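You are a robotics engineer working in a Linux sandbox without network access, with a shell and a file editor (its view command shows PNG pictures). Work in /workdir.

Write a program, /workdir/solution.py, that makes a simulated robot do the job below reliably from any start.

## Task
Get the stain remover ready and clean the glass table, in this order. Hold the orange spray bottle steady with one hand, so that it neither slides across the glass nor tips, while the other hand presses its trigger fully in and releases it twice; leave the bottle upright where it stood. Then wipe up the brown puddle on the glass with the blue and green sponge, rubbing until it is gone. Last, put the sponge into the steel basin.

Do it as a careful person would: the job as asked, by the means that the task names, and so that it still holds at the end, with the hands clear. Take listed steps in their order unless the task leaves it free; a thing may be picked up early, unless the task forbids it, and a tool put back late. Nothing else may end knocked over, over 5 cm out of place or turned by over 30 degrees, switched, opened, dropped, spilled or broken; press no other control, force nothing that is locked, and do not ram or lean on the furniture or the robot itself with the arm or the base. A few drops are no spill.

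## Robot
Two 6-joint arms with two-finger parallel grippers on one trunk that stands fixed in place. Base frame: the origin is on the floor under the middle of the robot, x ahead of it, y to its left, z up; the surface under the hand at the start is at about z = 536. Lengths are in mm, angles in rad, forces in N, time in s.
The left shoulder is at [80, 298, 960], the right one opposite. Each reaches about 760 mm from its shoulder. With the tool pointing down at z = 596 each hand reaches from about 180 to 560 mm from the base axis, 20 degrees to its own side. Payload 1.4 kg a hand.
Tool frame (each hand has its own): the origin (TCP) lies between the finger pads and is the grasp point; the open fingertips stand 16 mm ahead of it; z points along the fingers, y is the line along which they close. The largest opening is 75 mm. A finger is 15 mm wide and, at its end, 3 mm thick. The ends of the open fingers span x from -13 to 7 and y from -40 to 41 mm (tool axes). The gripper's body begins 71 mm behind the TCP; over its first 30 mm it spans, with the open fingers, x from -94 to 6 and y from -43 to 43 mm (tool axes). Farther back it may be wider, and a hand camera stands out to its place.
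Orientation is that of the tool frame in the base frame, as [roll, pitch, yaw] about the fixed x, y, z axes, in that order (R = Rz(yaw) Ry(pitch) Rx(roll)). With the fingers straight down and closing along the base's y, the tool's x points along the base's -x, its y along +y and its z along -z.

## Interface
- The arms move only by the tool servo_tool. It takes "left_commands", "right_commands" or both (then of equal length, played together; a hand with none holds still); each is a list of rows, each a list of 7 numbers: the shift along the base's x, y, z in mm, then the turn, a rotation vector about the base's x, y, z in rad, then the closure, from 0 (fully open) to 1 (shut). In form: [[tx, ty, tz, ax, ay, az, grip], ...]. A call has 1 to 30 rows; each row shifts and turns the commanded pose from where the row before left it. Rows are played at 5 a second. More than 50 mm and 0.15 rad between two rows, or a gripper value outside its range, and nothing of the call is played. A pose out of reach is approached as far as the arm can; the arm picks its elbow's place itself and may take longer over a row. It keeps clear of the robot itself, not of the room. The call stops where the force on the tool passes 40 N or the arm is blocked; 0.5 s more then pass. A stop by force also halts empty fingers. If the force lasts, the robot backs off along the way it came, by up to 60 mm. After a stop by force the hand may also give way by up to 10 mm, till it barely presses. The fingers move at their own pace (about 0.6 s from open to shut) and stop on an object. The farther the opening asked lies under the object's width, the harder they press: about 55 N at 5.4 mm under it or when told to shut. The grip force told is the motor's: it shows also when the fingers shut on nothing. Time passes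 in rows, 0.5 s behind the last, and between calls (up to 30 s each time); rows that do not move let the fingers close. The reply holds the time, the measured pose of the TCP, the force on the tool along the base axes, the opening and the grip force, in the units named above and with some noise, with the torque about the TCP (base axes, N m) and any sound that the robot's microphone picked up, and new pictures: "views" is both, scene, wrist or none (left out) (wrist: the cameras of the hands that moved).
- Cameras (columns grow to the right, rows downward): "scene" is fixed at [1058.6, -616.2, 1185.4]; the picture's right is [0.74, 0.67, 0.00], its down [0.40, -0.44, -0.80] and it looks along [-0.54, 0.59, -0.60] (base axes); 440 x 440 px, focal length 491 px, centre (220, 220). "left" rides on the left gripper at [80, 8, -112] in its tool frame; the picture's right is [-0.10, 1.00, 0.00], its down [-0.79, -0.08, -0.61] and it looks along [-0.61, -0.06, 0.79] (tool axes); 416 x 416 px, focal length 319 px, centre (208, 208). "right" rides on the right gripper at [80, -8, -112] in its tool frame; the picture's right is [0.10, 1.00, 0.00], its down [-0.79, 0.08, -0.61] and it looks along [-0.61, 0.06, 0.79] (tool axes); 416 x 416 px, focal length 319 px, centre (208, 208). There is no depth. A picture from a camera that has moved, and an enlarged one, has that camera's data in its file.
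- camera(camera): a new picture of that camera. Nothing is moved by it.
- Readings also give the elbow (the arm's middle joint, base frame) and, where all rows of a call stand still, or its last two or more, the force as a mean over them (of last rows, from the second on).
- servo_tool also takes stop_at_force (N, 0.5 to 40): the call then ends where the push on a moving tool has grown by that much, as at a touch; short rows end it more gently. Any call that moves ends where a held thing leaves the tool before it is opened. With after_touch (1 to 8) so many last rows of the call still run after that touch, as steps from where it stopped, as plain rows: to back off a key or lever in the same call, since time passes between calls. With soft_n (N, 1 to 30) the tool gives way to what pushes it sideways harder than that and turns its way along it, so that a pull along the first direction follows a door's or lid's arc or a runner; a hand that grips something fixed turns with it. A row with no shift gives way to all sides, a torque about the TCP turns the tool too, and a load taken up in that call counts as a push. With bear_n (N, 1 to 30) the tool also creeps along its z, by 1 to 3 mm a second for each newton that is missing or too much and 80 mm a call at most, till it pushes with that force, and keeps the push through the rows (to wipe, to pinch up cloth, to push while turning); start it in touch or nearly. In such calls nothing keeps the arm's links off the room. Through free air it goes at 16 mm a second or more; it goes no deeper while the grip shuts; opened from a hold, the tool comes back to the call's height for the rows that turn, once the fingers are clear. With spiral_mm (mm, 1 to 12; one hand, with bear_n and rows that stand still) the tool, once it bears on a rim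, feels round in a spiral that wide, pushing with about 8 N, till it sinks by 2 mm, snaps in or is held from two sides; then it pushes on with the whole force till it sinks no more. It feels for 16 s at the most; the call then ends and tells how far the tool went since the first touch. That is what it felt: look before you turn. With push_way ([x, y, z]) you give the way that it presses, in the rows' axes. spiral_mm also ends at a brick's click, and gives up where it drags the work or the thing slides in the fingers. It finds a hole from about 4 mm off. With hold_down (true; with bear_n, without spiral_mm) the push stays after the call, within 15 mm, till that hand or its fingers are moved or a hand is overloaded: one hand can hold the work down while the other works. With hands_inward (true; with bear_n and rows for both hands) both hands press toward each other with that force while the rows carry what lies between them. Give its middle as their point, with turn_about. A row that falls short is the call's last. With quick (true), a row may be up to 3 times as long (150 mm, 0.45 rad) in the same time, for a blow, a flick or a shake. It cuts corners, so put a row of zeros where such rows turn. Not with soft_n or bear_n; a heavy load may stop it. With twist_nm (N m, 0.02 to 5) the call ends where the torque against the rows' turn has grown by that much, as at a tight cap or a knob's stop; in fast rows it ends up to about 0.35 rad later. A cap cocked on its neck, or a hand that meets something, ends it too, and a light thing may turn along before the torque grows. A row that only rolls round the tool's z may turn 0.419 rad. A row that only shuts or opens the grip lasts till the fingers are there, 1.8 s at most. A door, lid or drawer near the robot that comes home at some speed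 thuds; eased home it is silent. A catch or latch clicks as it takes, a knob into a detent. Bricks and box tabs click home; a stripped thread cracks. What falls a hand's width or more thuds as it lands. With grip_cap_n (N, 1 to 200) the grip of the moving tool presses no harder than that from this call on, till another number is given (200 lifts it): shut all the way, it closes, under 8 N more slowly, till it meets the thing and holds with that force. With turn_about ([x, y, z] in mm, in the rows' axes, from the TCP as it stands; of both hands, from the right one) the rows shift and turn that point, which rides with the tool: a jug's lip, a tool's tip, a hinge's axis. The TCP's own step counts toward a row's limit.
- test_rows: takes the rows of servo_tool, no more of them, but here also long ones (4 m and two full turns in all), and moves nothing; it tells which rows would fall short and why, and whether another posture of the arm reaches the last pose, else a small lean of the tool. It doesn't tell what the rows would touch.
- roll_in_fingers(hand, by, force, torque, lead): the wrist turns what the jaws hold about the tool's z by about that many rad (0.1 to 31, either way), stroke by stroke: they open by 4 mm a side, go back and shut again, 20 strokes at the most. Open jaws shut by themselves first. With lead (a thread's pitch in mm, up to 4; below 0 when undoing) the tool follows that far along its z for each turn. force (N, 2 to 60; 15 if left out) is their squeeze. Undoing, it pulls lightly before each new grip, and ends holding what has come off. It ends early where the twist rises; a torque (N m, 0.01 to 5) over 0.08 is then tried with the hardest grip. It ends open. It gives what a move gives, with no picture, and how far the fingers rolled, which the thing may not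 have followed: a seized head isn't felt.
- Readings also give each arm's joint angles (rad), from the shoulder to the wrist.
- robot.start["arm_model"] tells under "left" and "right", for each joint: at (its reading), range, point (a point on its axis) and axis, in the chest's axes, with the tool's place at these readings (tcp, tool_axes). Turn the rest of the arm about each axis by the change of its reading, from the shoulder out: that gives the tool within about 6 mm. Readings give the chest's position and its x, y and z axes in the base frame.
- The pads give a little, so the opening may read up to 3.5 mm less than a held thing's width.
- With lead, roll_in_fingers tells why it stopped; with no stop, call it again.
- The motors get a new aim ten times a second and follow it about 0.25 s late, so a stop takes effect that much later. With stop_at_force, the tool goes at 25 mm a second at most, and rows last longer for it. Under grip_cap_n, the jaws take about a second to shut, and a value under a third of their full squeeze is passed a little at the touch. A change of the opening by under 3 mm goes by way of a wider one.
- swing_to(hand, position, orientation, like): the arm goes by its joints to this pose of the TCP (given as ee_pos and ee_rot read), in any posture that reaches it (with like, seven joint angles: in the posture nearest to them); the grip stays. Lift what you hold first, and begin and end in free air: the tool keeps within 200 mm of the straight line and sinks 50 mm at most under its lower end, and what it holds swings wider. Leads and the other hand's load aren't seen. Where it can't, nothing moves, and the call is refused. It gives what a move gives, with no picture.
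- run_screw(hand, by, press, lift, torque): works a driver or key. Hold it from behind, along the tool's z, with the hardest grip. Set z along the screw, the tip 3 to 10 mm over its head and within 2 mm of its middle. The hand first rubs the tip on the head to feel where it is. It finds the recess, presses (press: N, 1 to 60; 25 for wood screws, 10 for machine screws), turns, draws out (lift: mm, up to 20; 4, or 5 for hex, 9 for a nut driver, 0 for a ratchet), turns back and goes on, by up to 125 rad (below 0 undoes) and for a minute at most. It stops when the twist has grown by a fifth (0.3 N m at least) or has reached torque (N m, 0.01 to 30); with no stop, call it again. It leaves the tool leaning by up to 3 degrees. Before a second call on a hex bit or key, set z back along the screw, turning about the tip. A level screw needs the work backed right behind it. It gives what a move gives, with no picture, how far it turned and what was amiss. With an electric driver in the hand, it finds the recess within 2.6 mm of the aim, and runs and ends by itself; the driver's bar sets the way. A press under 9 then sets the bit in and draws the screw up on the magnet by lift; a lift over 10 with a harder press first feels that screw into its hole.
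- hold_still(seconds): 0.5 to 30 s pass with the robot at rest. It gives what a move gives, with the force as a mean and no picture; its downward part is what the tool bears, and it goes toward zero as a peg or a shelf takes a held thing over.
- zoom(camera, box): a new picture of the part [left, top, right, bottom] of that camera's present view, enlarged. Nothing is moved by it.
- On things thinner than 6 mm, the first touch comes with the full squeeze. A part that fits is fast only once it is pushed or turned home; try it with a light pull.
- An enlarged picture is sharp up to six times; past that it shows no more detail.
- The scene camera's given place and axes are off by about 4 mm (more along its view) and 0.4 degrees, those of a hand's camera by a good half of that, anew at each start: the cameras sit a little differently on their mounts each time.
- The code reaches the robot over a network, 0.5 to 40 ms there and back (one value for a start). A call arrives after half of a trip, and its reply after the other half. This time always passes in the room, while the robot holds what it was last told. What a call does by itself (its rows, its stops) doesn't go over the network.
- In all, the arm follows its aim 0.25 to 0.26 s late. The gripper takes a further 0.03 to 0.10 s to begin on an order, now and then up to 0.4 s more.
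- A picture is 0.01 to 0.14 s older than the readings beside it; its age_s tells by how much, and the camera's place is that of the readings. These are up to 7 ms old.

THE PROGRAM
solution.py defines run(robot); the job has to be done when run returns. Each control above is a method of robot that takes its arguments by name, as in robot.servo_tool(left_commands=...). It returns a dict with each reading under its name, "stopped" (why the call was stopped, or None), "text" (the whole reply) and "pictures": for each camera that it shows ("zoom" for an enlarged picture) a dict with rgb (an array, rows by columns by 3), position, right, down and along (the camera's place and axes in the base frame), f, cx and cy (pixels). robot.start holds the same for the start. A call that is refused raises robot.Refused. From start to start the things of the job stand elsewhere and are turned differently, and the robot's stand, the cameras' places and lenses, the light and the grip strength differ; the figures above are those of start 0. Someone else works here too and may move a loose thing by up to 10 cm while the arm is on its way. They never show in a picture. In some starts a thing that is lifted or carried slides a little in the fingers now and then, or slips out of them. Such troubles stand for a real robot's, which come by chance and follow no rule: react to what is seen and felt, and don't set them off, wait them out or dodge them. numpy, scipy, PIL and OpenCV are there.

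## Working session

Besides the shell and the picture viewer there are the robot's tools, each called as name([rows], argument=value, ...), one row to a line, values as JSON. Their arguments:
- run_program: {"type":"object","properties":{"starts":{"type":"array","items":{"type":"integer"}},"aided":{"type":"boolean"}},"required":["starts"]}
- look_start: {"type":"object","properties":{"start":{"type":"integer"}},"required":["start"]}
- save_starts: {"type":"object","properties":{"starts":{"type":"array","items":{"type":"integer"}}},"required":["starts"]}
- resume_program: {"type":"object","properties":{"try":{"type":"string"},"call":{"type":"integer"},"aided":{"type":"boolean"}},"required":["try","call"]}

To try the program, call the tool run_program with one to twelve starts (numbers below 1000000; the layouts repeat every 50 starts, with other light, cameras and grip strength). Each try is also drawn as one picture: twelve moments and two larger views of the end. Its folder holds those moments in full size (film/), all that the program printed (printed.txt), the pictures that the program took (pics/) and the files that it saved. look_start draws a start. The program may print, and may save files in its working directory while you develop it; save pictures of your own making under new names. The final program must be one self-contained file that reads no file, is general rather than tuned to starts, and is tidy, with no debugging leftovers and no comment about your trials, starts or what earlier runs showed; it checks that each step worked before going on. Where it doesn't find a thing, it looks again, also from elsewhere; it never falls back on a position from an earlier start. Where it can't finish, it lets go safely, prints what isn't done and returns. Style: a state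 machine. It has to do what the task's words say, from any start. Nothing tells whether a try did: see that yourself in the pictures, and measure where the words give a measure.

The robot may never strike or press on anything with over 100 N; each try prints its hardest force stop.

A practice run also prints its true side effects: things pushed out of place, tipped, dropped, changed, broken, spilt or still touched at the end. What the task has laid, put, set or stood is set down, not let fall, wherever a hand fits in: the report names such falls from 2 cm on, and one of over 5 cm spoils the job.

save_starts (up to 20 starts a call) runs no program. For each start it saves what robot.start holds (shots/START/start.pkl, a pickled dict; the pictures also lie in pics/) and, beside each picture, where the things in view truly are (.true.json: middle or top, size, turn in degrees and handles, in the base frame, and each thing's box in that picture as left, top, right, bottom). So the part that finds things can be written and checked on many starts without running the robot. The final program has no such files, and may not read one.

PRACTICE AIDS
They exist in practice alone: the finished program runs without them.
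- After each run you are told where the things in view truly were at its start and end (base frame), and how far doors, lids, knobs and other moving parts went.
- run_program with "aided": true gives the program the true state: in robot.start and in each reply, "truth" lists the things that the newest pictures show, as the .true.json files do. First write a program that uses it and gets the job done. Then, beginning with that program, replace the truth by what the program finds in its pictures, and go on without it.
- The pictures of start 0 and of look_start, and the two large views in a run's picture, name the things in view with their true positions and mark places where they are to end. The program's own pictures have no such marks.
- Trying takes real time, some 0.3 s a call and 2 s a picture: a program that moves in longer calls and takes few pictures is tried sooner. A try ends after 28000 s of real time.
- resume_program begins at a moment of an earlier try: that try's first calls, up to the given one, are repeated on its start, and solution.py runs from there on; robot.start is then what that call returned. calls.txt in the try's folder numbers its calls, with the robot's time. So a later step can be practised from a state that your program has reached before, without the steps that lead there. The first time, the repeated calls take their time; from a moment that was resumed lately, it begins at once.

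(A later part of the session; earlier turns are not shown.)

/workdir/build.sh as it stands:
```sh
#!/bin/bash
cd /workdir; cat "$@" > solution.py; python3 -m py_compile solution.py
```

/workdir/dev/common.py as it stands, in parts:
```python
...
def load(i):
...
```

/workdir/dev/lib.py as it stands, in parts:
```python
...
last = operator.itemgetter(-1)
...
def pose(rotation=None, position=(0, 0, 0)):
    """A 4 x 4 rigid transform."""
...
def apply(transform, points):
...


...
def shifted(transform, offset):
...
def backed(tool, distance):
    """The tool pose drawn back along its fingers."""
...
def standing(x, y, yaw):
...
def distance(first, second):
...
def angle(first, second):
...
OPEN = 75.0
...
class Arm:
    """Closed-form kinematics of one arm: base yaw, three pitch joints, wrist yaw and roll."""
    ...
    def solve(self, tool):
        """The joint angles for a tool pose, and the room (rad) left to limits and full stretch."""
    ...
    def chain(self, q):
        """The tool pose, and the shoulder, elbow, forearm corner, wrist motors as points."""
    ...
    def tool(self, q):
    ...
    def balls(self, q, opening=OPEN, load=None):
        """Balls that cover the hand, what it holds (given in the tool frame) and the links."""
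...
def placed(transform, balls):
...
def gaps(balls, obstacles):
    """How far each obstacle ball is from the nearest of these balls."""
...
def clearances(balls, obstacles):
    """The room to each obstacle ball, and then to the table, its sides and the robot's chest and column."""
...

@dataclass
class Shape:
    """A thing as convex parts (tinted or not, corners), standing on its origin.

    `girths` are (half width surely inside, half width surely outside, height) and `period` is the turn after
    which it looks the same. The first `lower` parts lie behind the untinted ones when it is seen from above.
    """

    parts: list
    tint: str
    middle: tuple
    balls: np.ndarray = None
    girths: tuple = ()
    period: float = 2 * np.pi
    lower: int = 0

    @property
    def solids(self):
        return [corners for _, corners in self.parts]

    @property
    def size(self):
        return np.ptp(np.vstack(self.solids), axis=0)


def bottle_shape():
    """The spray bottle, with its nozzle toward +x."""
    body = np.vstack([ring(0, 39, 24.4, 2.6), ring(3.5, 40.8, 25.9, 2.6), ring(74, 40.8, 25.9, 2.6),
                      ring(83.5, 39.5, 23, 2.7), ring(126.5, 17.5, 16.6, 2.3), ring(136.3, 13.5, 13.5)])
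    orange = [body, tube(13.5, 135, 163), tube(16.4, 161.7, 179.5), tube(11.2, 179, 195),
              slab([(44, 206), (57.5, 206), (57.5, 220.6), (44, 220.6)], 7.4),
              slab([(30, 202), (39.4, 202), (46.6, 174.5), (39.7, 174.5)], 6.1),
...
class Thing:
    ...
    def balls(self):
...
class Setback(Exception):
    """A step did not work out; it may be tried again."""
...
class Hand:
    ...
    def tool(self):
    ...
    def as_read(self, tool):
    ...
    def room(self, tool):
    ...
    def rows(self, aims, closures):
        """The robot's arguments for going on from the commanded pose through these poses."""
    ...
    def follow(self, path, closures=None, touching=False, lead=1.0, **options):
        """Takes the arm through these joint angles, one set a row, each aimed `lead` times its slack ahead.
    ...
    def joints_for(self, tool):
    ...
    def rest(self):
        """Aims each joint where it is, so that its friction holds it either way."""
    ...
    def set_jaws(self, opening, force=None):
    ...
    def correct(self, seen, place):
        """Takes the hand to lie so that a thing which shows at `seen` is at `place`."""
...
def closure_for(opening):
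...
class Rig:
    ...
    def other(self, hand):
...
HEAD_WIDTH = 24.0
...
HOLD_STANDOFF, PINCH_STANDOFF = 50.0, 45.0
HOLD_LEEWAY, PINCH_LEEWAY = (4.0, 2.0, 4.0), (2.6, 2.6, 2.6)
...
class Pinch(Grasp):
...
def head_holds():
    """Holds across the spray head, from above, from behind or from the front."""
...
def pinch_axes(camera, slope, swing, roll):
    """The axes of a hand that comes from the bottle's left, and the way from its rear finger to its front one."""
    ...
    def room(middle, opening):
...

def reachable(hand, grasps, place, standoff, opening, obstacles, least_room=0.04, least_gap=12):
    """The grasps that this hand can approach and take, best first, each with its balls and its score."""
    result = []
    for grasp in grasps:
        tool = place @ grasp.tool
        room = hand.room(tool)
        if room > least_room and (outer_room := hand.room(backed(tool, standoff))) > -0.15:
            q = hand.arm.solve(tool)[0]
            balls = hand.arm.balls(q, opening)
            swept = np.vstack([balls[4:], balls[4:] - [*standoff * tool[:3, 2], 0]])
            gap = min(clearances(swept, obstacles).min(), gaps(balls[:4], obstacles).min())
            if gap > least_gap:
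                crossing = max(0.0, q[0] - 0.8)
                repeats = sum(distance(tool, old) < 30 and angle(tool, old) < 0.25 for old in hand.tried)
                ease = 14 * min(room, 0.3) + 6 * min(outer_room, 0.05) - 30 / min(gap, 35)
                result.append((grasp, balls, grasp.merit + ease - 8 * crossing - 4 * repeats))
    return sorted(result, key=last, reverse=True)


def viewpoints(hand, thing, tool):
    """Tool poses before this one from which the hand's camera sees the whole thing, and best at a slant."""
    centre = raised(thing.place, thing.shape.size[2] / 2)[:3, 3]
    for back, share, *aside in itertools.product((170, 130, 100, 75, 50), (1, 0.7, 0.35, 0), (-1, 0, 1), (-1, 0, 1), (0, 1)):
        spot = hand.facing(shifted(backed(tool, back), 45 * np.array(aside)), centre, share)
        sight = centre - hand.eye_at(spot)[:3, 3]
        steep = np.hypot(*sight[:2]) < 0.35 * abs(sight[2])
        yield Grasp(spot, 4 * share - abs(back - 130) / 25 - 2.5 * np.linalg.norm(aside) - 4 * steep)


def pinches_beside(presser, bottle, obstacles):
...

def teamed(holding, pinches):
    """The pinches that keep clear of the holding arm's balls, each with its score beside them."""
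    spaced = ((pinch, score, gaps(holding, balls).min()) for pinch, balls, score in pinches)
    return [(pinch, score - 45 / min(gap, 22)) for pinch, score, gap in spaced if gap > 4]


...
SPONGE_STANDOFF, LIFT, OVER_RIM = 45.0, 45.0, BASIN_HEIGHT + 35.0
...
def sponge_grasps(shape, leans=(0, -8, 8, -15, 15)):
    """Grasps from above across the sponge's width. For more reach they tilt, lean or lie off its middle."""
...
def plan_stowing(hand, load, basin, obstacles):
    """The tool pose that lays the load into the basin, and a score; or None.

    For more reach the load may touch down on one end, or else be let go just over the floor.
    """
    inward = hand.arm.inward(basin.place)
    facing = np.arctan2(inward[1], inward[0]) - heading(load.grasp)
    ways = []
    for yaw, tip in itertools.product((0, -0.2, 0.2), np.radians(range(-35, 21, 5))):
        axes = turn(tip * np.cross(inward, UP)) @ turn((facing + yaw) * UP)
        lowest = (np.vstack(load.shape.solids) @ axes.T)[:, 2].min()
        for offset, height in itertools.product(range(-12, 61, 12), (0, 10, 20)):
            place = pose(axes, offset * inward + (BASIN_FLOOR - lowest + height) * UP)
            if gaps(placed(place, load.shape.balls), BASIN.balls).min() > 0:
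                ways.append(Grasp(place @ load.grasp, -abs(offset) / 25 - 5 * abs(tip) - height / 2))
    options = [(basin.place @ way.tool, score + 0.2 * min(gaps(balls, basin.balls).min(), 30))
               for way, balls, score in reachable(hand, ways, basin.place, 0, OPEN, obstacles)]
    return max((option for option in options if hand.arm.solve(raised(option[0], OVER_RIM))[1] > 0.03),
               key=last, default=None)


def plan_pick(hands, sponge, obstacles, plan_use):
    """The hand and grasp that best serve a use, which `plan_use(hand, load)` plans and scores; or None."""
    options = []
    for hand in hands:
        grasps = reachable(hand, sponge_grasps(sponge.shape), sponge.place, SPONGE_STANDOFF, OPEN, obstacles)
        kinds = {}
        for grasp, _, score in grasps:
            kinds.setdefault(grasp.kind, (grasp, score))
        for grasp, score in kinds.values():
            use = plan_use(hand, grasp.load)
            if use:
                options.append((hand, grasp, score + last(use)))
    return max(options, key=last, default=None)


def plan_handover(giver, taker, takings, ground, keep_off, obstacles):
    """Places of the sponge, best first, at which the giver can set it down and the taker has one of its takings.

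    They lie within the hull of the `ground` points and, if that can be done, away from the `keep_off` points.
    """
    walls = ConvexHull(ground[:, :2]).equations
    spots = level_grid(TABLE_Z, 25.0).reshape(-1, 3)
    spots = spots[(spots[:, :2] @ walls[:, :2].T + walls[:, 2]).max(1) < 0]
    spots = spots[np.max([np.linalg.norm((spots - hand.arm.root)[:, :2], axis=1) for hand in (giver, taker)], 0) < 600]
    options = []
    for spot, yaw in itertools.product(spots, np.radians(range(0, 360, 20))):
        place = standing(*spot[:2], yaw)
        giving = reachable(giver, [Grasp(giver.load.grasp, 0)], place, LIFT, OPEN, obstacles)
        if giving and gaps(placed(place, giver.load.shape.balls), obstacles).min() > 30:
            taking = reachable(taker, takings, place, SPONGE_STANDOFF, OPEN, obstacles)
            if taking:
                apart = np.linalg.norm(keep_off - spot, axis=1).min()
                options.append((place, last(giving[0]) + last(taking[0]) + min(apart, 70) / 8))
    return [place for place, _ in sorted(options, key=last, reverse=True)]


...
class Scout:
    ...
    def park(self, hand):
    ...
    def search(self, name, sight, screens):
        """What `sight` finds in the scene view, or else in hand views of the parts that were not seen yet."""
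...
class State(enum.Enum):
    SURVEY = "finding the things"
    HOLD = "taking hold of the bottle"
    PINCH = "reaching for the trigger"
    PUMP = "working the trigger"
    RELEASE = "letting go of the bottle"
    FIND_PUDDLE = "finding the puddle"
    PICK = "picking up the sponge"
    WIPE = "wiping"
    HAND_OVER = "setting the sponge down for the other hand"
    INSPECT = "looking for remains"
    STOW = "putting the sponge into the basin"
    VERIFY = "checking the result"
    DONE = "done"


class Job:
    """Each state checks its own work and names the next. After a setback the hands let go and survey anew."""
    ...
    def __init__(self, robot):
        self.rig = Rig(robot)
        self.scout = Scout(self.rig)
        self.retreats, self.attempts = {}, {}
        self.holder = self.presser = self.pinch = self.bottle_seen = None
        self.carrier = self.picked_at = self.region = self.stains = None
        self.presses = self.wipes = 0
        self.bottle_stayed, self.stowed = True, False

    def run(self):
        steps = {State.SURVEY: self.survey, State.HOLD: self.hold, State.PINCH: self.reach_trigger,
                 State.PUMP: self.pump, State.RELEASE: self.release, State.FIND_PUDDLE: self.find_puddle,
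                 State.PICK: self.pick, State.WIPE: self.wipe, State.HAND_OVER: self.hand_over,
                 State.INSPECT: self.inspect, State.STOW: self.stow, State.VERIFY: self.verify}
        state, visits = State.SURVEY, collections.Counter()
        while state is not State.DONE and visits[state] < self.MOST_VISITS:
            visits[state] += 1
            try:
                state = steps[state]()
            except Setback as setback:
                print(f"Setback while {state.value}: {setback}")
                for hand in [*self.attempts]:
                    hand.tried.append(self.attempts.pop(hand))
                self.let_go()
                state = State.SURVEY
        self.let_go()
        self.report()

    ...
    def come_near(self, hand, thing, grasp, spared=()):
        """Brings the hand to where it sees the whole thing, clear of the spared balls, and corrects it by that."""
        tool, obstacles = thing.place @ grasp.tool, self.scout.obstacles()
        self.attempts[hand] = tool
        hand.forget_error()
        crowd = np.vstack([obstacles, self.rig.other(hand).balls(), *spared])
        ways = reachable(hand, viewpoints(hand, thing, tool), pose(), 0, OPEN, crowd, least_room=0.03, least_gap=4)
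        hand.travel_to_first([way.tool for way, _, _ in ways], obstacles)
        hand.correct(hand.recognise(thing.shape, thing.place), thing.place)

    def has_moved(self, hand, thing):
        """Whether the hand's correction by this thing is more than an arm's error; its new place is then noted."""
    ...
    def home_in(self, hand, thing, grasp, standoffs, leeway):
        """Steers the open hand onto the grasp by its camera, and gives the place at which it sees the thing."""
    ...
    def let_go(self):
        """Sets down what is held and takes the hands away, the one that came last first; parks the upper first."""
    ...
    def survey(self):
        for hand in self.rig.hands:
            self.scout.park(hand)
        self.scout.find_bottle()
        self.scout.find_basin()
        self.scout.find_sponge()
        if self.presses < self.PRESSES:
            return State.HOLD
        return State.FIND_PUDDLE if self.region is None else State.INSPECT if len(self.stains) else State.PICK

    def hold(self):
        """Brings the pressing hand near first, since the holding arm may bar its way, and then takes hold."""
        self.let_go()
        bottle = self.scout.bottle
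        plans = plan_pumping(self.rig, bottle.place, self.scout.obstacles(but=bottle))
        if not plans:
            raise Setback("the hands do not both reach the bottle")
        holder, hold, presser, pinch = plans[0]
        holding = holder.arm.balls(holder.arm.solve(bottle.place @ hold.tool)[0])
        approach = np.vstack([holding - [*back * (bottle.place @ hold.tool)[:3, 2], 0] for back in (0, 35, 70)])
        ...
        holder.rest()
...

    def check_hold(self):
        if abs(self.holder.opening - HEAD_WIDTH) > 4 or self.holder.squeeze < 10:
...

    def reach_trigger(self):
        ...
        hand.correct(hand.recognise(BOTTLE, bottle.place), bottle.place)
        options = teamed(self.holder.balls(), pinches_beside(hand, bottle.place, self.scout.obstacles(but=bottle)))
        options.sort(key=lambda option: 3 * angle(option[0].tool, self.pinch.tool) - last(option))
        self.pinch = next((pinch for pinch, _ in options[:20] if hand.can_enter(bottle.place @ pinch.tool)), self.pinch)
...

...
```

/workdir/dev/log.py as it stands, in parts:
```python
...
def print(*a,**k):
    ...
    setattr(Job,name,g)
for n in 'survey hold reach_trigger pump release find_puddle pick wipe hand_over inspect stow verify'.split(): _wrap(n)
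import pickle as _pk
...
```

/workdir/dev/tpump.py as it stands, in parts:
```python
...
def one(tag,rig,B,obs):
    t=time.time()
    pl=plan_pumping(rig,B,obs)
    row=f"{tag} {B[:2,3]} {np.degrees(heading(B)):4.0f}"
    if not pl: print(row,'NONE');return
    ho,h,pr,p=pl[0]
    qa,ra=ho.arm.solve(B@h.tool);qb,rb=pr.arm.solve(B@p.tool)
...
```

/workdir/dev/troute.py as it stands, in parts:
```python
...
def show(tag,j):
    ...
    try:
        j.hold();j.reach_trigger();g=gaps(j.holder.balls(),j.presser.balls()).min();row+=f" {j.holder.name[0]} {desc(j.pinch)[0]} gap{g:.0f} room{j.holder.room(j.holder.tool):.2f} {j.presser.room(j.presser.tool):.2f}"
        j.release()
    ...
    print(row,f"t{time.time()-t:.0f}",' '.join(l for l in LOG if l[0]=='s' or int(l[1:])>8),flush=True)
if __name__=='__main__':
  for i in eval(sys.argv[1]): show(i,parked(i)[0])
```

```bash
cd /workdir; for s in 22 5 27; do echo == $s; grep -A40 "reach_trigger" runs/027_start$s/log.txt | grep -v "see " | cut -c1-200 | sed -n '2,40p'; done; echo; grep -v "^       ~" runs/027_start24/log.txt | cut -c1-210 | sed -n '15,50p'
```

```text
== 22
     home right [  9.8   1.4 139.6] z [-0.35, 0.92, -0.14] (-1,  8, 21,-10) m 7.4 room0.24 gap16
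     miss [ 0.8  0.4 -0.4] [-0.1  0.1  0.3]
    B[562.0, 96.0, 648.0] 56.0 0
[50] t=58 pump
       ~52 right rows3 B[562.0, 96.0, 648.0] 56.0 0 trig-0.0 open67.0 0.1 L[561.8, 94.5, 752.8] [-2.6, 2.1, -1.4] R[545.8, 107.2, 693.2] [-3.4, -3.7, 2.0]
       ~53 right rows7 B[562.0, 98.0, 649.0] 56.0 0 trig20.0 open46.1 41.5 L[561.9, 94.9, 752.9] [-2.1, 2.7, -0.5] R[547.1, 114.8, 692.7] [-3.1, -4.8, 1.0]
     trigger 46.1 41.5 60.5 48.6 20.0 [562.0, 98.0, 649.0]
       ~54 right rows7 B[563.0, 99.0, 648.0] 57.0 0 trig-0.0 open74.8 0.1 L[562.8, 96.1, 753.1] [-1.3, 2.4, 0.1] R[544.9, 107.8, 688.8] [3.0, 4.9, -3.7]
     trigger 74.8 0.1 60.5 48.6 -0.0 [563.0, 99.0, 648.0]
       ~56 right rows1 B[563.0, 99.0, 648.0] 57.0 0 trig-0.0 open74.8 0.1 L[562.8, 96.1, 753.1] [-2.7, 2.1, -0.2] R[547.4, 110.6, 695.9] [-2.4, -4.0, 0.6]
       ~57 right rows1 B[563.0, 99.0, 648.0] 57.0 0 trig-0.0 open74.8 0.1 L[562.8, 96.1, 753.1] [-0.8, 2.7, -0.3] R[546.7, 109.4, 693.1] [-2.5, -1.7, 3.4]
    B[563.0, 99.0, 648.0] 57.0 0
[58] t=66 pump
       ~59 right rows1 B[563.0, 99.0, 648.0] 57.0 0 trig-0.0 open74.8 0.1 L[562.8, 96.1, 753.1] [-2.1, 2.6, -0.1] R[546.9, 109.7, 693.9] [2.2, 3.3, -2.5]
       ~60 right rows3 B[563.0, 99.0, 648.0] 57.0 0 trig-0.0 open66.7 0.0 L[562.8, 96.1, 753.1] [-1.5, 2.2, -0.6] R[547.0, 109.5, 693.8] [1.7, 1.9, -2.0]
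       ~61 right rows7 B[563.0, 100.0, 648.0] 56.0 0 trig20.0 open46.7 40.5 L[563.5, 96.5, 752.9] [-1.2, 1.5, -0.3] R[548.2, 116.7, 693.2] [-5.0, -7.4, 4.0]
     trigger 46.7 40.5 60.5 48.6 20.0 [563.0, 100.0, 648.0]
       ~62 right rows7 B[564.0, 101.0, 648.0] 57.0 0 trig-0.0 open75.4 0.1 L[564.3, 97.5, 753.0] [-1.6, 1.6, 0.2] R[545.7, 109.1, 688.8] [1.3, 1.0, -1.9]
     trigger 75.4 0.1 60.5 48.6 -0.0 [564.0, 101.0, 648.0]
    B[564.0, 101.0, 648.0] 57.0 0
[62] t=72 release
       ~63 right rows1 B[564.0, 101.0, 648.0] 57.0 0 trig-0.0 open75.4 0.0 L[564.3, 97.5, 753.0] [-1.3, 1.7, -0.2] R[545.2, 109.3, 688.0] [-2.0, -2.0, 1.4]
       ~64 right rows3 B[564.0, 101.0, 648.0] 57.0 0 trig-0.0 open75.4 0.1 L[564.3, 97.4, 753.0] [-0.1, 1.3, -0.2] R[545.3, 109.3, 688.2] [0.7, 0.8, -1.1]
       ~65 right rows6 B[564.0, 101.0, 648.0] 57.0 0 trig-0.0 open75.4 0.1 L[564.3, 97.4, 753.0] [-0.6, 1.2, -0.1] R[491.1, 119.5, 692.9] [4.9, 6.0, -6.2]
       ~67 left rows3 B[565.0, 101.0, 648.0] 57.0 0 trig-0.0 open74.7 0.1 L[565.7, 97.6, 755.6] [-3.6, 2.5, 0.7] R[490.9, 119.5, 692.7] [2.8, 4.0, -3.8]
       ~68 left rows6 B[565.0, 101.0, 648.0] 57.0 0 trig-0.0 open74.7 0.0 L[547.0, 67.0, 801.8] [5.0, -2.8, -2.2] R[490.9, 119.6, 692.8] [2.7, 4.3, -3.9]
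    bottle [562.3 100.1] err[-7.2 -7.9] 0d basin [ 528. -286.] err[-7. -7.] 0d sponge [449.7 247.9] err[-5.3 -4.1] 0d B[565.0, 101.0, 648.0] 57.0 0
Not done: the puddle is not gone; the sponge is not in the basin.
== 5
     home left [  8.3  -5.2 139.2] z [-0.36, -0.93, -0.07] (-1,  4, 21,-10) m 7.5 room0.24 gap20
     miss [-0.  -1.1 -0.4] [-0.3  0.4 -0.5]
    B[508.0, -33.0, 648.0] -51.0 0
[48] t=62 pump
       ~50 left rows3 B[508.0, -33.0, 648.0] -51.0 0 trig-0.0 open65.9 0.1 L[504.5, -37.8, 684.8] [-0.5, 1.5, -0.1] R[510.1, -24.6, 757.9] [-0.1, 0.2, 0.5]
       ~51 left rows7 B[508.0, -33.0, 649.0] -50.0 0 trig20.0 open46.6 42.6 L[505.8, -44.1, 685.1] [-2.2, 4.3, 4.1] R[509.9, -24.6, 757.9] [-0.8, 0.0, 0.1]
     trigger 46.6 42.6 60.4 48.6 20.0 [508.0, -33.0, 649.0]
       ~52 left rows7 B[511.0, -36.0, 648.0] -51.0 0 trig-0.0 open74.8 0.1 L[504.0, -37.5, 682.5] [1.9, -1.6, -2.8] R[511.3, -25.9, 758.0] [0.1, -0.6, 0.1]
     trigger 74.8 0.1 60.4 48.6 -0.0 [511.0, -36.0, 648.0]
       ~54 left rows1 B[511.0, -36.0, 648.0] -51.0 0 trig-0.0 open74.8 0.0 L[507.4, -39.0, 685.1] [-1.3, 0.0, 3.8] R[511.3, -26.0, 758.0] [0.4, 0.1, -1.3]
    B[511.0, -36.0, 648.0] -51.0 0
[55] t=69 pump
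       ~56 left rows1 B[511.0, -36.0, 648.0] -51.0 0 trig-0.0 open74.8 0.0 L[507.4, -38.9, 685.5] [2.4, -0.8, -1.8] R[511.3, -26.0, 758.0] [0.0, -0.4, 1.0]
       ~57 left rows3 B[511.0, -36.0, 648.0] -51.0 0 trig-0.0 open66.7 0.1 L[507.2, -38.9, 685.8] [0.5, -1.7, -1.4] R[511.3, -25.9, 758.0] [0.2, -0.9, 0.4]
       ~58 left rows7 B[510.0, -35.0, 649.0] -50.0 0 trig20.0 open47.0 45.0 L[508.2, -44.9, 686.4] [-3.7, 5.3, 4.2] R[511.1, -25.5, 758.0] [-1.0, 0.1, -0.4]
     trigger 47.0 45.0 60.4 48.6 20.0 [510.0, -35.0, 649.0]
       ~59 left rows7 B[512.0, -38.0, 648.0] -51.0 0 trig-0.0 open74.7 0.1 L[506.0, -38.4, 682.6] [2.2, -3.3, -4.1] R[511.6, -27.3, 757.8] [0.3, -0.2, -0.1]
     trigger 74.7 0.1 60.4 48.6 -0.0 [512.0, -38.0, 648.0]
    B[512.0, -38.0, 648.0] -51.0 0
[59] t=76 release
       ~60 left rows1 B[512.0, -38.0, 648.0] -51.0 0 trig-0.0 open74.7 0.1 L[505.2, -38.4, 682.7] [-1.0, 1.4, 1.5] R[511.6, -27.2, 757.8] [-1.5, -1.8, 0.6]
       ~61 left rows3 B[512.0, -38.0, 648.0] -51.0 0 trig-0.0 open74.7 0.0 L[505.4, -38.3, 682.8] [0.3, 0.6, 0.0] R[511.6, -27.2, 757.8] [-0.2, -0.1, 0.4]
       ~62 left rows6 B[512.0, -38.0, 648.0] -51.0 0 trig-0.0 open74.7 0.0 L[451.6, -53.3, 682.4] [1.3, -3.1, -4.3] R[511.6, -27.2, 757.8] [0.4, -0.4, -0.3]
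       ~64 right rows3 B[511.0, -38.0, 648.0] -51.0 0 trig-0.0 open74.6 0.1 L[451.9, -53.7, 683.2] [2.0, -3.4, -3.7] R[512.1, -28.9, 755.9] [2.5, 2.5, -1.0]
       ~65 right rows6 B[511.0, -38.0, 648.0] -51.0 0 trig-0.0 open74.6 0.1 L[451.9, -53.8, 683.3] [2.9, -1.7, -4.3] R[495.7, -7.3, 803.1] [3.8, 2.0, -2.3]
    bottle [517.5 -31.1] err[ 1.3 13.3] 0d basin [ 682. -234.] err[4. 9.] 0d sponge [541.8 194.6] err[4.8 8.6] -0d B[511.0, -38.0, 648.0] -51.0 0
Not done: the puddle is not gone; the sponge is not in the basin.
== 27
     home left [ 15.1  -4.  157.5] z [0.0, 0.67, -0.74] (+1, 48,  0,  0) m 4.4 room0.17 gap17
     miss [-0.5 -0.6  1.1] [ 0.6 -1.   0.1]
    B[404.0, -104.0, 649.0] 112.0 0
[44] t=59 pump
       ~46 left rows3 B[404.0, -104.0, 649.0] 112.0 0 trig-0.0 open69.0 0.1 L[400.1, -120.7, 700.9] [1.2, -2.7, -2.0] R[396.2, -84.7, 754.5] [0.5, -0.3, -0.5]
       ~47 left rows7 B[405.0, -106.0, 649.0] 112.0 1 trig20.0 open47.7 40.7 L[397.3, -114.8, 698.6] [2.7, -6.8, -0.8] R[396.7, -85.8, 754.3] [-0.4, -0.6, 0.3]
     trigger 47.7 40.7 63.0 52.5 20.0 [405.0, -106.0, 649.0]
       ~48 left rows7 B[403.0, -104.0, 649.0] 112.0 1 trig-0.0 open74.9 0.0 L[399.4, -122.6, 700.3] [-1.7, 7.0, 2.4] R[395.9, -84.5, 754.6] [-0.2, 0.5, 0.5]
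     trigger 74.9 0.0 63.0 52.5 -0.0 [403.0, -104.0, 649.0]
       ~50 left rows1 B[403.0, -104.0, 649.0] 112.0 1 trig-0.0 open74.9 0.0 L[397.8, -116.9, 697.5] [0.2, -0.3, -2.1] R[395.9, -84.5, 754.6] [-0.5, 0.7, -0.4]
       ~51 left rows1 B[403.0, -104.0, 649.0] 112.0 1 trig-0.0 open74.9 0.1 L[397.9, -116.8, 698.4] [-0.5, 1.9, -1.3] R[395.9, -84.5, 754.6] [-0.3, 0.2, 0.2]
       ~52 left rows1 B[403.0, -104.0, 649.0] 112.0 1 trig-0.0 open74.9 0.1 L[397.9, -117.0, 698.6] [-0.5, 0.8, -2.9] R[395.9, -84.5, 754.6] [0.1, 0.1, -0.1]
       ~53 left rows1 B[403.0, -104.0, 649.0] 112.0 1 trig-0.0 open74.9 0.0 L[398.0, -117.0, 698.7] [-0.3, 0.9, -1.9] R[395.9, -84.5, 754.6] [0.8, -0.2, -0.6]
       ~54 left rows1 B[403.0, -104.0, 649.0] 112.0 1 trig-0.0 open74.9 0.1 L[398.9, -119.2, 701.8] [2.4, -5.4, -2.8] R[395.9, -84.5, 754.6] [-0.9, 0.2, -0.3]
    B[403.0, -104.0, 649.0] 112.0 1
[55] t=69 pump
       ~56 left rows1 B[403.0, -104.0, 649.0] 112.0 1 trig-0.0 open74.9 0.0 L[398.2, -118.7, 700.0] [1.2, -6.2, -2.2] R[395.9, -84.5, 754.6] [-0.3, -0.5, -0.8]
       ~57 left rows3 B[403.0, -104.0, 649.0] 112.0 1 trig-0.0 open69.1 0.1 L[398.4, -118.3, 699.7] [2.7, -4.9, -2.2] R[395.9, -84.5, 754.6] [-0.7, 0.2, 0.5]
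       ~58 left rows7 B[403.0, -105.0, 649.0] 112.0 1 trig20.0 open46.1 38.7 L[395.6, -113.6, 697.6] [3.2, -8.5, 0.0] R[396.2, -85.1, 754.4] [-0.6, 0.4, -0.4]
     trigger 46.1 38.7 63.0 52.5 20.0 [403.0, -105.0, 649.0]
       ~59 left rows7 B[402.0, -103.0, 649.0] 112.0 0 trig-0.0 open74.6 0.1 L[397.4, -120.6, 699.8] [-1.4, 5.0, 2.0] R[395.3, -84.0, 754.6] [-0.8, 0.9, -0.8]
     trigger 74.6 0.1 63.0 52.5 -0.0 [402.0, -103.0, 649.0]
    B[402.0, -103.0, 649.0] 112.0 0
[59] t=76 release
       ~60 left rows1 B[402.0, -103.0, 649.0] 112.0 0 trig-0.0 open74.6 0.1 L[397.5, -120.7, 699.0] [1.0, -4.2, -1.9] R[395.3, -84.1, 754.6] [0.6, 0.3, 0.0]
       ~61 left rows3 B[402.0, -103.0, 649.0] 112.0 0 trig-0.0 open74.6 0.1 L[397.5, -120.6, 698.9] [0.9, -3.7, -1.7] R[395.3, -84.1, 754.6] [-0.1, 0.2, 0.0]
       ~62 left rows6 B[402.0, -103.0, 649.0] 112.0 0 trig-0.0 open74.6 0.1 L[363.8, -132.9, 740.2] [1.6, -3.4, -2.8] R[395.3, -84.1, 754.6] [-0.1, 0.3, -0.2]
       ~64 right rows3 B[401.0, -103.0, 648.0] 112.0 0 trig-0.0 open75.0 0.0 L[363.8, -132.9, 740.2] [1.6, -3.5, -2.8] R[395.3, -83.3, 753.7] [-0.5, 0.0, -1.3]
       ~65 right rows6 B[401.0, -103.0, 648.0] 112.0 0 trig-0.0 open75.0 0.1 L[363.7, -133.0, 740.3] [0.9, -4.0, -3.3] R[392.3, -73.7, 808.0] [1.3, 1.3, -2.0]
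    bottle [395.5 -89.3] err[-2.4  6. ] -1d basin [ 590. -380.] err[3. 7.] 0d sponge [479.8 209.2] err[-1.2 11.2] 0d B[401.0, -103.0, 648.0] 112.0 0
Not done: the puddle is not gone; the sponge is not in the basin.

     [29] see left orange [0.95] c0.93 d[ 0.5  0.6 -0.4] r[ 0.1 -0.  -0.1] rel[  7.3  -0.1 213.6] sh[ 1.6 24.3  0.6] tw[4.2 1.9 2.1]
     miss [-0.   0.1  0.4] [-0.  -0.1  0.2]
    bottle [ 450.7 -115.9] err[ 1.4 11.3] -1d basin [ 658. -260.] err[-1. 10.] 0d sponge [541.2 159.5] err[1.2 8.5] 0d B[448.0, -119.0, 649.0] -81.0 1 holder left 23.9 47.1
[31] t=51 reach_trigger
     [32] see right orange [0.93, 0.93] c0.89 d[-1.  -0.8 -0.2] r[ 0.3 -0.3 -0.6] rel[ 83.2  74.5 176.7] sh[-13.   18.9  -3.3] tw[ 5.1 -5.2 -1.9]
   ! text 33 test_rows right hand would fall short: row 2, 3 (row 2: the arm would meet the other arm; short by 20.0 mm and 0.0 rad; no clear posture reaches the last pose from here; it does with the tool turne
   ! text 34 test_rows right hand would fall short: row 2, 3 (row 2: the arm would meet the other arm; short by 24.0 mm and 0.0 rad; no clear posture reaches the last pose from here; it does with the tool turne
   ! text 35 test_rows right hand would fall short: row 1, 2, 3 (row 1: the arm would meet the other arm; short by 30.0 mm and 0.052 rad; no clear posture reaches the last pose from here; it does with the tool 
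   ! text 36 test_rows right hand would fall short: row 3 (row 3: the arm would meet the other arm; short by 16.0 mm and 0.0 rad; no clear posture reaches the last pose from here; it does with the tool turned b
   ! text 37 test_rows right hand would fall short: row 3 (row 3: the arm would meet the other arm; short by 8.0 mm and 0.0 rad; no clear posture reaches the last pose from here; it does with the tool turned by
   ! text 38 test_rows right hand would fall short: row 3 (row 3: the arm would meet the other arm; short by 11.0 mm and 0.0 rad; no clear posture reaches the last pose from here; it does with the tool turned b
   ! text 39 test_rows right hand would fall short: row 3 (row 3: the arm would meet the other arm; short by 15.0 mm and 0.0 rad; no clear posture reaches the last pose from here; it does with the tool turned b
   ! text 40 test_rows right hand would fall short: row 3 (row 3: the arm would meet the other arm; short by 20.0 mm and 0.0 rad; no clear posture reaches the last pose from here; it does with the tool turned b
   ! text 41 test_rows right hand would fall short: row 3 (row 3: the arm would meet the other arm; short by 6.0 mm and 0.0 rad; no clear posture reaches the last pose from here; it does with the tool turned by
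   ! text 42 test_rows right hand would fall short: row 1, 2, 3 (row 1: the arm would meet the other arm; short by 39.0 mm and 1.571 rad; no clear posture reaches the last pose from here; it does with the tool 
   ! text 43 test_rows right hand would fall short: row 3 (row 3: the arm would meet the other arm; short by 16.0 mm and 0.0 rad; no clear posture reaches the last pose from here; it does with the tool turned b
   ! text 44 test_rows right hand would fall short: row 1, 2, 3 (row 1: the arm would meet the other arm; short by 28.0 mm and 1.187 rad; no clear posture reaches the last pose from here; it does with the tool 
   ! text 45 test_rows right hand would fall short: row 1, 2, 3 (row 1: the arm would meet the other arm; short by 43.0 mm and 1.763 rad; another posture of the arm reaches the last pose)
     home right [  9.9  -4.4 169.9] z [-0.64, -0.71, -0.28] (+1, 16, 42, 10) m 7.5 room0.04 gap17
     [48] see right orange [0.79, 0.92] c0.88 d[ 1.5  2.6 -7.2] r[ 0.5  0.4 -0.3] rel[ 41.2  39.  189.9] sh[-12.7  18.9  -3. ] tw[ 4.9 -4.8 -1.3]
   ! text 52 servo_tool right hand out of reach, approached as far as the arm can: row 1 (row 1: the arm would meet the other arm; short by 4.0 mm and 0.0 rad)
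     [53] see right orange [0.9] c0.87 d[ 0.8  0.9 -1. ] r[ 0.4 -0.   0.1] rel[ 35.5  27.2 183.1] sh[-12.7  18.9  -3. ] tw[ 4.9 -4.8 -1.3]
   ! text 54 servo_tool right hand out of reach, approached as far as the arm can: row 1 (row 1: the arm would meet the other arm; short by 11.0 mm and 0.017 rad)
    B[448.0, -119.0, 649.0] -81.0 1
Setback while reaching for the trigger: the right arm fell short
[65] t=80 survey
     [67] fit orange 224 scene [ 450.9 -116. ] 0.87
     [68] rim [ 658. -262.] 0.83
     [69] rim [ 658. -260.] 0.82
     [71] fit blue-green 32 scene [541.2 159.4] 0.97
     [71] fit blue-green 62 scene [559.  163.7] 0.49
    bottle [ 450.9 -116. ] err[ 0.6 10.2] -1d basin [ 658. -260.] err[-1. 10.] 0d sponge [541.2 159.4] err[1.2 8.4] 0d B[449.0, -118.0, 648.0] -81.0 0
[71] t=80 hold
     [75] see left orange [0.75, 0.91] c0.87 d[ -7.2 -23.6  -1.1] r[-1.9  0.9 -1.1] rel[ 11.6  45.5 180.6] sh[0. 0. 0.] tw[0. 0. 0.]
     [78] see right orange [0.0, 0.82] c0.82 d[ -7.6 -25.    0. ] r[-2.1  5.5  2.6] rel[ 17.    2.5 301.4] sh[0. 0. 0.] tw[0. 0. 0.]
     home right [  5.9   0.  214.5] z [-0.17, -0.0, -0.98]  room0.48 gap26
```

```bash
cd /workdir; cat > dev/exp_meet.py <<'E'


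def run(robot):
    import pickle
    j=Job(robot);rig=j.rig
    for h in rig.hands: j.scout.park(h)
    rng=np.random.default_rng(1);out=[]
    holds=list(head_holds())
    n=0
    while len(out)<330:
        B=standing(rng.uniform(400,620),rng.uniform(-120,150),rng.uniform(0,7))
        ho=rig.hands[rng.integers(2)];pr=rig.other(ho)
        H=B@holds[rng.integers(len(holds))].tool
        mirror=np.diag([1,rng.choice([-1,1]),1])
        ax=mirror@pinch_axes(rng.choice([-1,1]),rng.uniform(-16,56),rng.uniform(-21,45),rng.uniform(-20,20))[0]@mirror
        P=B@pose(ax,(14,0,157))
        if ho.room(H)<0.1 or pr.room(P)<0.1: continue
        qh=ho.arm.solve(H)[0];qp=pr.arm.solve(P)[0]
        bh=ho.arm.balls(qh);bp=pr.arm.balls(qp)
        D=cdist(bh[:,:3],bp[:,:3])-bh[:,None,3]-bp[None,:,3]
        if not -10<D.min()<35: continue
        if rng.random()<0.6: D[:14]=1e3;D[:,:14]=1e3
        a,b=np.unravel_index(D.argmin(),D.shape)
        d=bh[a,:3]-bp[b,:3];d/=np.linalg.norm(d)
        if d[1]*ho.arm.side<-0.2: continue
        Ps=[shifted(P,(k*6-70)*d) for k in range(22)]
        if min(pr.room(p) for p in Ps[::3])<0.03: continue
        q0=pr.arm.solve(Ps[0])[0]
        pa=[pr.arm.tool(pr.q+(q0-pr.q)*s) for s in (0,0,0,0,.25,.5,.75)]+Ps
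        ha=[ho.arm.tool(ho.q+(qh-ho.q)*s) for s in (.25,.5,.75,1)]+[H]*25
        try: t=robot.test_rows(**pr.rows(pa,[0]*29),**ho.rows(ha,[0.68]*29))['text']
        except robot.Refused as e: t='refused '+str(e)
        out.append((ho.name,H,Ps,t))
        if len(out)<12: print(t[:400])
    pickle.dump(out,open('meet.pkl','wb'))
E
./build.sh src/[0-9]* dev/exp_meet.py
```

```text
(no output)
```

run_program(starts=[0], aided=true)

```text
start 0: the program ran to its end; ended at 64 s after 334 calls; force stops 0; side effects: sponge was laid on the spill, not wiped over it; picture: runs/028_start0/film.png
truly, at the start (base frame, mm): small spray bottle middle [575.0, 165.0, 648.0], turned -177.0 degrees; small spray bottle trigger middle [605.0, 167.0, 716.0], turned to -0.0 degrees (shut 0.0, open 20.0); sponge middle [509.0, 298.0, 552.0]; steel basin middle [723.0, -215.0, 575.0], turned 119.0 degrees
truly, at the end (base frame, mm): small spray bottle middle [575.0, 165.0, 648.0], turned -177.0 degrees; small spray bottle trigger middle [605.0, 167.0, 716.0], turned to -0.0 degrees (shut 0.0, open 20.0); sponge middle [509.0, 298.0, 552.0]; steel basin middle [723.0, -215.0, 575.0], turned 119.0 degrees
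truly, parts that move: small spray bottle trigger turns from 0 (shut) to 20 (open) degrees: -0 at the start, -0 to -0 on the way, -0 at the end
every row is in reach
every row is in reach
left hand would fall short: row 6, 7, 8, 9, 10, 11, 12, 13, 14, 15, 16, 17, 18, 19, 20, 21, 22, 23, 24, 25, 26, 27, 28, 29 (row 6: the arm would meet the other arm; short by 41.0 mm and 0.105 rad; another posture of the arm reaches the last pose)
left hand would fall short: row 28, 29 (row 28: the arm would meet the other arm; short by 5.0 mm and 0.0 rad; another posture of the arm reaches the last pose)
every row is in reach
every row is in reach
every row is in reach
every row is in reach
left hand would fall short: row 24, 25, 26, 27, 28, 29 (row 24: the arm would meet the other arm; short by 9.0 mm and 0.0 rad; another posture of the arm reaches the last pose)
every row is in reach
every row is in reach
```

```bash
cd /workdir/dev; cat > tmeet.py <<'E'
from common import *
import re,collections
np.set_printoptions(precision=1)
rig,T=load(0);out=pickle.load(open('/workdir/runs/028_start0/meet.pkl','rb'))
print(collections.Counter(re.sub(r'[\d.]+(, [\d.]+)*','#',t)[:110] for *_,t in out).most_common(12))
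def seg(a,b,c,d):
    s=np.linspace(0,1,40)[:,None];D=cdist(a+s*(b-a),c+s*(d-c));k=np.unravel_index(D.argmin(),D.shape);return D.min(),k[0]/39,k[1]/39
def skel(arm,P):
    q=arm.solve(P)[0];tool,(sh,el,co,be,mo)=arm.chain(q);return [sh,el,be,apply(tool,Arm.WRIST),tool[:3,3]]
data=[]
for n,H,Ps,t in out:
    ho=getattr(rig,n);pr=rig.other(ho)
    m=re.search(r'(\w+) hand would fall short: row (\d+).*?\(row \d+: ([^;]*); short by ([\d.]+)',t)
    if t.startswith('every'): data.append((ho,H,pr,Ps[-1],0))
    elif m and m[1]==pr.name and 'other arm' in m[3] and int(m[2])>8 and t.count('hand would')==1:
        k=int(m[2])-8;data.append((ho,H,pr,Ps[k-1],0));data.append((ho,H,pr,Ps[k],1))
if __name__=='__main__':
  for ho,H,pr,P,hit in data:
    if hit:
        a,b=skel(ho.arm,H),skel(pr.arm,P)
        D=[(*seg(a[i],a[i+1],b[j],b[j+1]),i,j) for i in range(4) for j in range(4)];D.sort()
        bh=ho.arm.balls(ho.arm.solve(H)[0]);bp=pr.arm.balls(pr.arm.solve(P)[0]);G=cdist(bh[:,:3],bp[:,:3])-bh[:,None,3]-bp[None,:,3]
        print(f"{G.min():.0f}",np.unravel_index(G.argmin(),G.shape)[0],np.unravel_index(G.argmin(),G.shape)[1],' | '.join(f"{d:.0f} {i+s:.2f} {j+u:.2f}" for d,s,u,i,j in D[:4]))
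E
python3 tmeet.py | head -120
```

```text
[('every row is in reach', 237), ('right hand would fall short: row # (row #: the arm would meet the other arm; short by # mm and # rad; another ', 54), ('left hand would fall short: row # (row #: the arm would meet the other arm; short by # mm and # rad; another p', 38), ("left hand would fall short: row # (row #: the arm would meet the robot's body; short by # mm and # rad; anothe", 1)]
-22 17 25 52 4.00 3.69 | 120 3.54 2.00 | 120 3.54 2.00 | 145 3.00 1.82
-27 11 25 54 4.00 3.82 | 146 4.00 2.59 | 148 3.00 1.41 | 148 3.00 1.41
3 15 25 59 4.00 3.97 | 134 2.72 1.46 | 135 3.00 1.51 | 138 2.00 1.28
-23 18 25 25 4.00 3.69 | 117 3.85 3.00 | 142 3.46 2.00 | 150 3.00 1.74
-36 15 25 57 4.00 3.72 | 125 3.00 1.59 | 125 3.00 1.59 | 131 3.62 2.15
-21 17 25 48 4.00 3.79 | 142 3.69 2.23 | 142 3.62 2.00 | 169 3.00 1.79
-33 7 20 29 3.95 3.54 | 97 3.90 3.00 | 159 3.69 2.00 | 165 3.00 3.46
-14 2 20 19 4.00 3.67 | 110 3.79 3.00 | 124 3.44 2.00 | 144 3.00 2.00
-33 10 21 20 4.00 3.69 | 118 3.87 3.00 | 171 3.00 3.49 | 190 3.00 3.00
-24 6 20 5 4.00 3.72 | 117 3.74 3.00 | 146 3.38 2.00 | 161 3.00 2.10
-16 7 20 39 4.00 3.59 | 101 3.79 3.00 | 151 3.49 2.00 | 167 3.00 2.56
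-15 20 25 83 4.00 3.72 | 118 3.21 1.67 | 122 3.00 1.62 | 140 3.38 2.00
-10 2 15 46 4.00 3.79 | 137 3.77 3.00 | 152 3.41 2.00 | 167 3.00 2.00
-36 17 25 58 4.00 3.82 | 142 3.49 2.00 | 142 3.49 2.00 | 156 3.00 1.79
-32 14 19 29 3.90 3.59 | 107 3.85 3.00 | 156 3.00 3.51 | 180 3.00 3.00
-20 14 25 51 4.00 3.56 | 110 3.92 2.72 | 111 3.64 2.00 | 123 3.00 1.62
-13 10 12 22 4.00 3.72 | 111 3.67 3.00 | 153 3.33 2.00 | 158 3.00 2.59
-24 17 25 55 4.00 3.82 | 134 3.00 1.59 | 134 3.00 1.59 | 143 3.54 2.00
-14 3 14 22 4.00 3.67 | 112 3.82 3.00 | 139 3.41 2.00 | 155 3.00 1.95
-24 7 16 33 4.00 3.79 | 132 3.74 3.00 | 177 3.00 3.28 | 184 3.00 3.00
-13 2 16 28 4.00 3.67 | 98 2.00 1.44 | 98 2.00 1.44 | 115 3.85 3.00
7 2 25 92 4.00 3.72 | 128 3.64 1.72 | 130 4.00 2.00 | 133 3.00 1.31
-15 3 7 28 4.00 3.69 | 120 3.92 3.00 | 149 3.56 2.00 | 169 3.00 1.79
-24 6 18 51 4.00 3.72 | 132 3.95 3.00 | 187 3.74 2.00 | 199 3.00 3.41
-26 16 25 66 4.00 3.67 | 120 3.00 1.69 | 120 3.00 1.69 | 120 3.46 2.00
-31 8 19 28 4.00 3.69 | 122 3.92 3.00 | 182 3.00 3.49 | 193 3.85 2.00
-28 4 20 34 3.95 3.59 | 106 3.90 3.00 | 163 3.64 2.00 | 168 3.00 3.49
-39 19 25 13 4.00 3.72 | 122 3.85 3.00 | 150 3.44 1.97 | 164 3.00 1.85
```

```bash
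cd /workdir; python3 - <<'E'
p='src/60_grasps.py';s=open(p).read()
old=s[s.index("def reachable("):s.index("def viewpoints(")]
s=s.replace(old,'''@dataclass
class Option:
    """A grasp that a hand can take: its score, and the balls over the arm as it truly lies and as it reads."""

    grasp: Grasp
    score: float
    balls: np.ndarray
    read: np.ndarray


def reachable(hand, grasps, place, standoff, opening, obstacles, least_room=0.04, least_gap=12):
    """The options among these grasps on a thing at this place, best first."""
    options = []
    for grasp in grasps:
        tool = place @ grasp.tool
        room = hand.room(tool)
        if room > least_room and (outer_room := hand.room(backed(tool, standoff))) > -0.15:
            q = hand.arm.solve(tool)[0]
            balls = hand.arm.balls(q, opening)
            swept = np.vstack([balls[4:], balls[4:] - [*standoff * tool[:3, 2], 0]])
            gap = min(clearances(swept, obstacles).min(), gaps(balls[:4], obstacles).min())
            if gap > least_gap:
                crossing = max(0.0, q[0] - 0.8)
                repeats = sum(distance(tool, old) < 30 and angle(tool, old) < 0.25 for old in hand.tried)
                ease = 14 * min(room, 0.3) + 6 * min(outer_room, 0.05) - 30 / min(gap, 35)
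                options.append(Option(grasp, grasp.merit + ease - 8 * crossing - 4 * repeats, balls,
                                      placed(hand.as_read(tool) @ np.linalg.inv(tool), balls)))
    return sorted(options, key=lambda option: -option.score)


''')
old=s[s.index("def teamed("):]
s=s.replace(old,'''def teamed(hold, pinches):
    """The pinches that keep clear of the holding arm, each with the pair's score.

    The robot keeps its arms apart by their readings, so they need room as they read, too.
    """
    spaced = ((pinch, gaps(hold.balls, pinch.balls).min(), gaps(hold.read, pinch.read).min()) for pinch in pinches)
    return [(pinch.grasp, hold.score + pinch.score - 45 / min(gap, 22) - max(0, 4 - read_gap) / 3)
            for pinch, gap, read_gap in spaced if gap > 4]


def plan_pumping(holder, presser, bottle, obstacles):
    """The ways in which these hands can share the work: (hold, pinch, score)."""
    holds = reachable(holder, head_holds(), bottle, HOLD_STANDOFF, HEAD_WIDTH, obstacles, 0.015)
    pinches = pinches_beside(presser, bottle, obstacles) if holds else []
    return [(hold, pinch, score) for hold in holds for pinch, score in teamed(hold, pinches)]
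''')
open(p,'w').write(s)

p='src/62_sponge.py';s=open(p).read()
s=s.replace('''    options = [(basin.place @ way.tool, score + 0.2 * min(gaps(balls, basin.balls).min(), 30))
               for way, balls, score in reachable(hand, ways, basin.place, 0, OPEN, obstacles)]''','''    options = [(basin.place @ way.grasp.tool, way.score + 0.2 * min(gaps(way.balls, basin.balls).min(), 30))
               for way in reachable(hand, ways, basin.place, 0, OPEN, obstacles)]''')
s=s.replace('''        grasps = reachable(hand, sponge_grasps(sponge.shape), sponge.place, SPONGE_STANDOFF, OPEN, obstacles)
        kinds = {}
        for grasp, _, score in grasps:
            kinds.setdefault(grasp.kind, (grasp, score))
        for grasp, score in kinds.values():
            use = plan_use(hand, grasp.load)
            if use:
                options.append((hand, grasp, score + last(use)))
''','''        kinds = {}
        for option in reachable(hand, sponge_grasps(sponge.shape), sponge.place, SPONGE_STANDOFF, OPEN, obstacles):
            kinds.setdefault(option.grasp.kind, option)
        for option in kinds.values():
            use = plan_use(hand, option.grasp.load)
            if use:
                options.append((hand, option.grasp, option.score + last(use)))
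''')
s=s.replace("last(giving[0]) + last(taking[0])","giving[0].score + taking[0].score")
open(p,'w').write(s)

p='src/70_job.py';s=open(p).read()
s=s.replace("[way.tool for way, _, _ in ways]","[way.grasp.tool for way in ways]")
old=s[s.index("    def hold(self):"):s.index("    def check_hold(")]
s=s.replace(old,'''    def aim(self):
        """Shares out the work and brings both hands near, the pressing one first, since the other may bar its way."""
        self.let_go()
        bottle, obstacles = self.scout.bottle, self.scout.obstacles(but=self.scout.bottle)
        plans = [(holder, presser, *plan) for holder, presser in itertools.permutations(self.rig.hands)
                 for plan in plan_pumping(holder, presser, bottle.place, obstacles)]
        if not plans:
            raise Setback("the hands do not both reach the bottle")
        self.holder, self.presser, self.hold, self.pinch, _ = max(plans, key=last)
        way_in = (bottle.place @ self.hold.grasp.tool)[:3, 2]
        approach = [self.hold.balls - [*back * way_in, 0] for back in (0, 35, 70)]
        for hand, grasp, spared in ((self.presser, self.pinch, approach), (self.holder, self.hold.grasp, [])):
            self.come_near(hand, bottle, grasp, spared)
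            if self.has_moved(hand, bottle):
                return State.AIM
        return State.HOLD

    def take_hold(self):
        """Refines the plan, now that the cameras have told how the arms truly lie, and grips the spray head."""
        hand, bottle, waiting = self.holder, self.scout.bottle, self.presser.balls()
        plans = [(hold, pinch, score - 3 * (angle(hold.grasp.tool, self.hold.grasp.tool) + angle(pinch.tool, self.pinch.tool)))
                 for hold, pinch, score in plan_pumping(hand, self.presser, bottle.place, self.scout.obstacles(but=bottle))
                 if gaps(hold.balls, waiting).min() > 10]
        self.hold, self.pinch, _ = max(plans, key=last, default=(self.hold, self.pinch, 0))
        hand.correct(self.home_in(hand, bottle, self.hold.grasp, (40,), HOLD_LEEWAY), bottle.place)
        hand.rest()
        hand.set_jaws(0, force=50)
        self.check_hold()
        return State.PINCH

''')
s=s.replace('''        options = teamed(self.holder.balls(), pinches_beside(hand, bottle.place, self.scout.obstacles(but=bottle)))
''','''        hold = replace(self.hold, balls=self.holder.balls(), read=self.holder.arm.balls(self.holder.q, HEAD_WIDTH))
        options = teamed(hold, pinches_beside(hand, bottle.place, self.scout.obstacles(but=bottle)))
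''')
s=s.replace('''    HOLD = "taking hold of the bottle"''','''    AIM = "bringing both hands to the bottle"
    HOLD = "taking hold of the bottle"''')
s=s.replace('''State.HOLD: self.hold, State.PINCH: self.reach_trigger,
                 State.PUMP''','''State.AIM: self.aim, State.HOLD: self.take_hold,
                 State.PINCH: self.reach_trigger, State.PUMP''')
s=s.replace('''        if self.presses < self.PRESSES:
            return State.HOLD''','''        if self.presses < self.PRESSES:
            return State.AIM''')
s=s.replace("self.holder = self.presser = self.pinch","self.holder = self.presser = self.hold = self.pinch")
open(p,'w').write(s)

p='dev/log.py';s=open(p).read()
s=s.replace("'survey hold reach_trigger","'survey aim take_hold reach_trigger").replace("'hold'","'take_hold'")
open(p,'w').write(s)
p='dev/troute.py';s=open(p).read()
s=s.replace("j.hold();","j.aim();j.take_hold();")
open(p,'w').write(s)
p='dev/tpump.py';s=open(p).read()
s=s.replace("pl=plan_pumping(rig,B,obs)","pl=sorted([(a,h.grasp,b,p,s) for a,b in itertools.permutations(rig.hands) for h,p,s in plan_pumping(a,b,B,obs)],key=last,reverse=True)").replace("ho,h,pr,p=pl[0]","ho,h,pr,p,_=pl[0]")
open(p,'w').write(s)
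E
cat > dev/exp_slow.py <<'E'

def work_trigger(self, widths):
    hand, pinch = self.presser, self.pinch
    across = self.bottle_seen[:3, :3] @ pinch.across
    shifts = np.clip(widths, pinch.pressed - 1, pinch.released) / 2
    play=hand.play
    def slow(aims,closures,**k):
        for a,c in zip(aims,closures): play([a],[c],**k)
    hand.play=slow
    print('     across',across*10)
    hand.follow([hand.joints_for(shifted(hand.tool, (shift - shifts[0]) * across)) for shift in shifts],
                    [closure_for(width) for width in widths], touching=True, lead=0.9, grip_cap_n=45)
    del hand.play
Job.work_trigger=work_trigger
E
./build.sh src/[0-9]* dev/log.py dev/exp_pump2.py dev/exp_slow.py; cd dev; cat ../src/[0-9]* > lib.py; OMP_NUM_THREADS=1 python3 -W ignore troute.py "[22,24]"
```

```text
22 [567. 103.] -123 l (-1,  8, 28,-10) m 6.8 gap17 room0.05 0.37 t14 r21 see133 l21 see167 see89 see133 see68 see89 l21 r26
24 [ 450. -126.] 99 l (+1, 16, 42, 10) m 7.5 gap19 room0.32 0.16 t8 r26 see87 l15 see146 see89 see87 see57 see89 l12 r25
```

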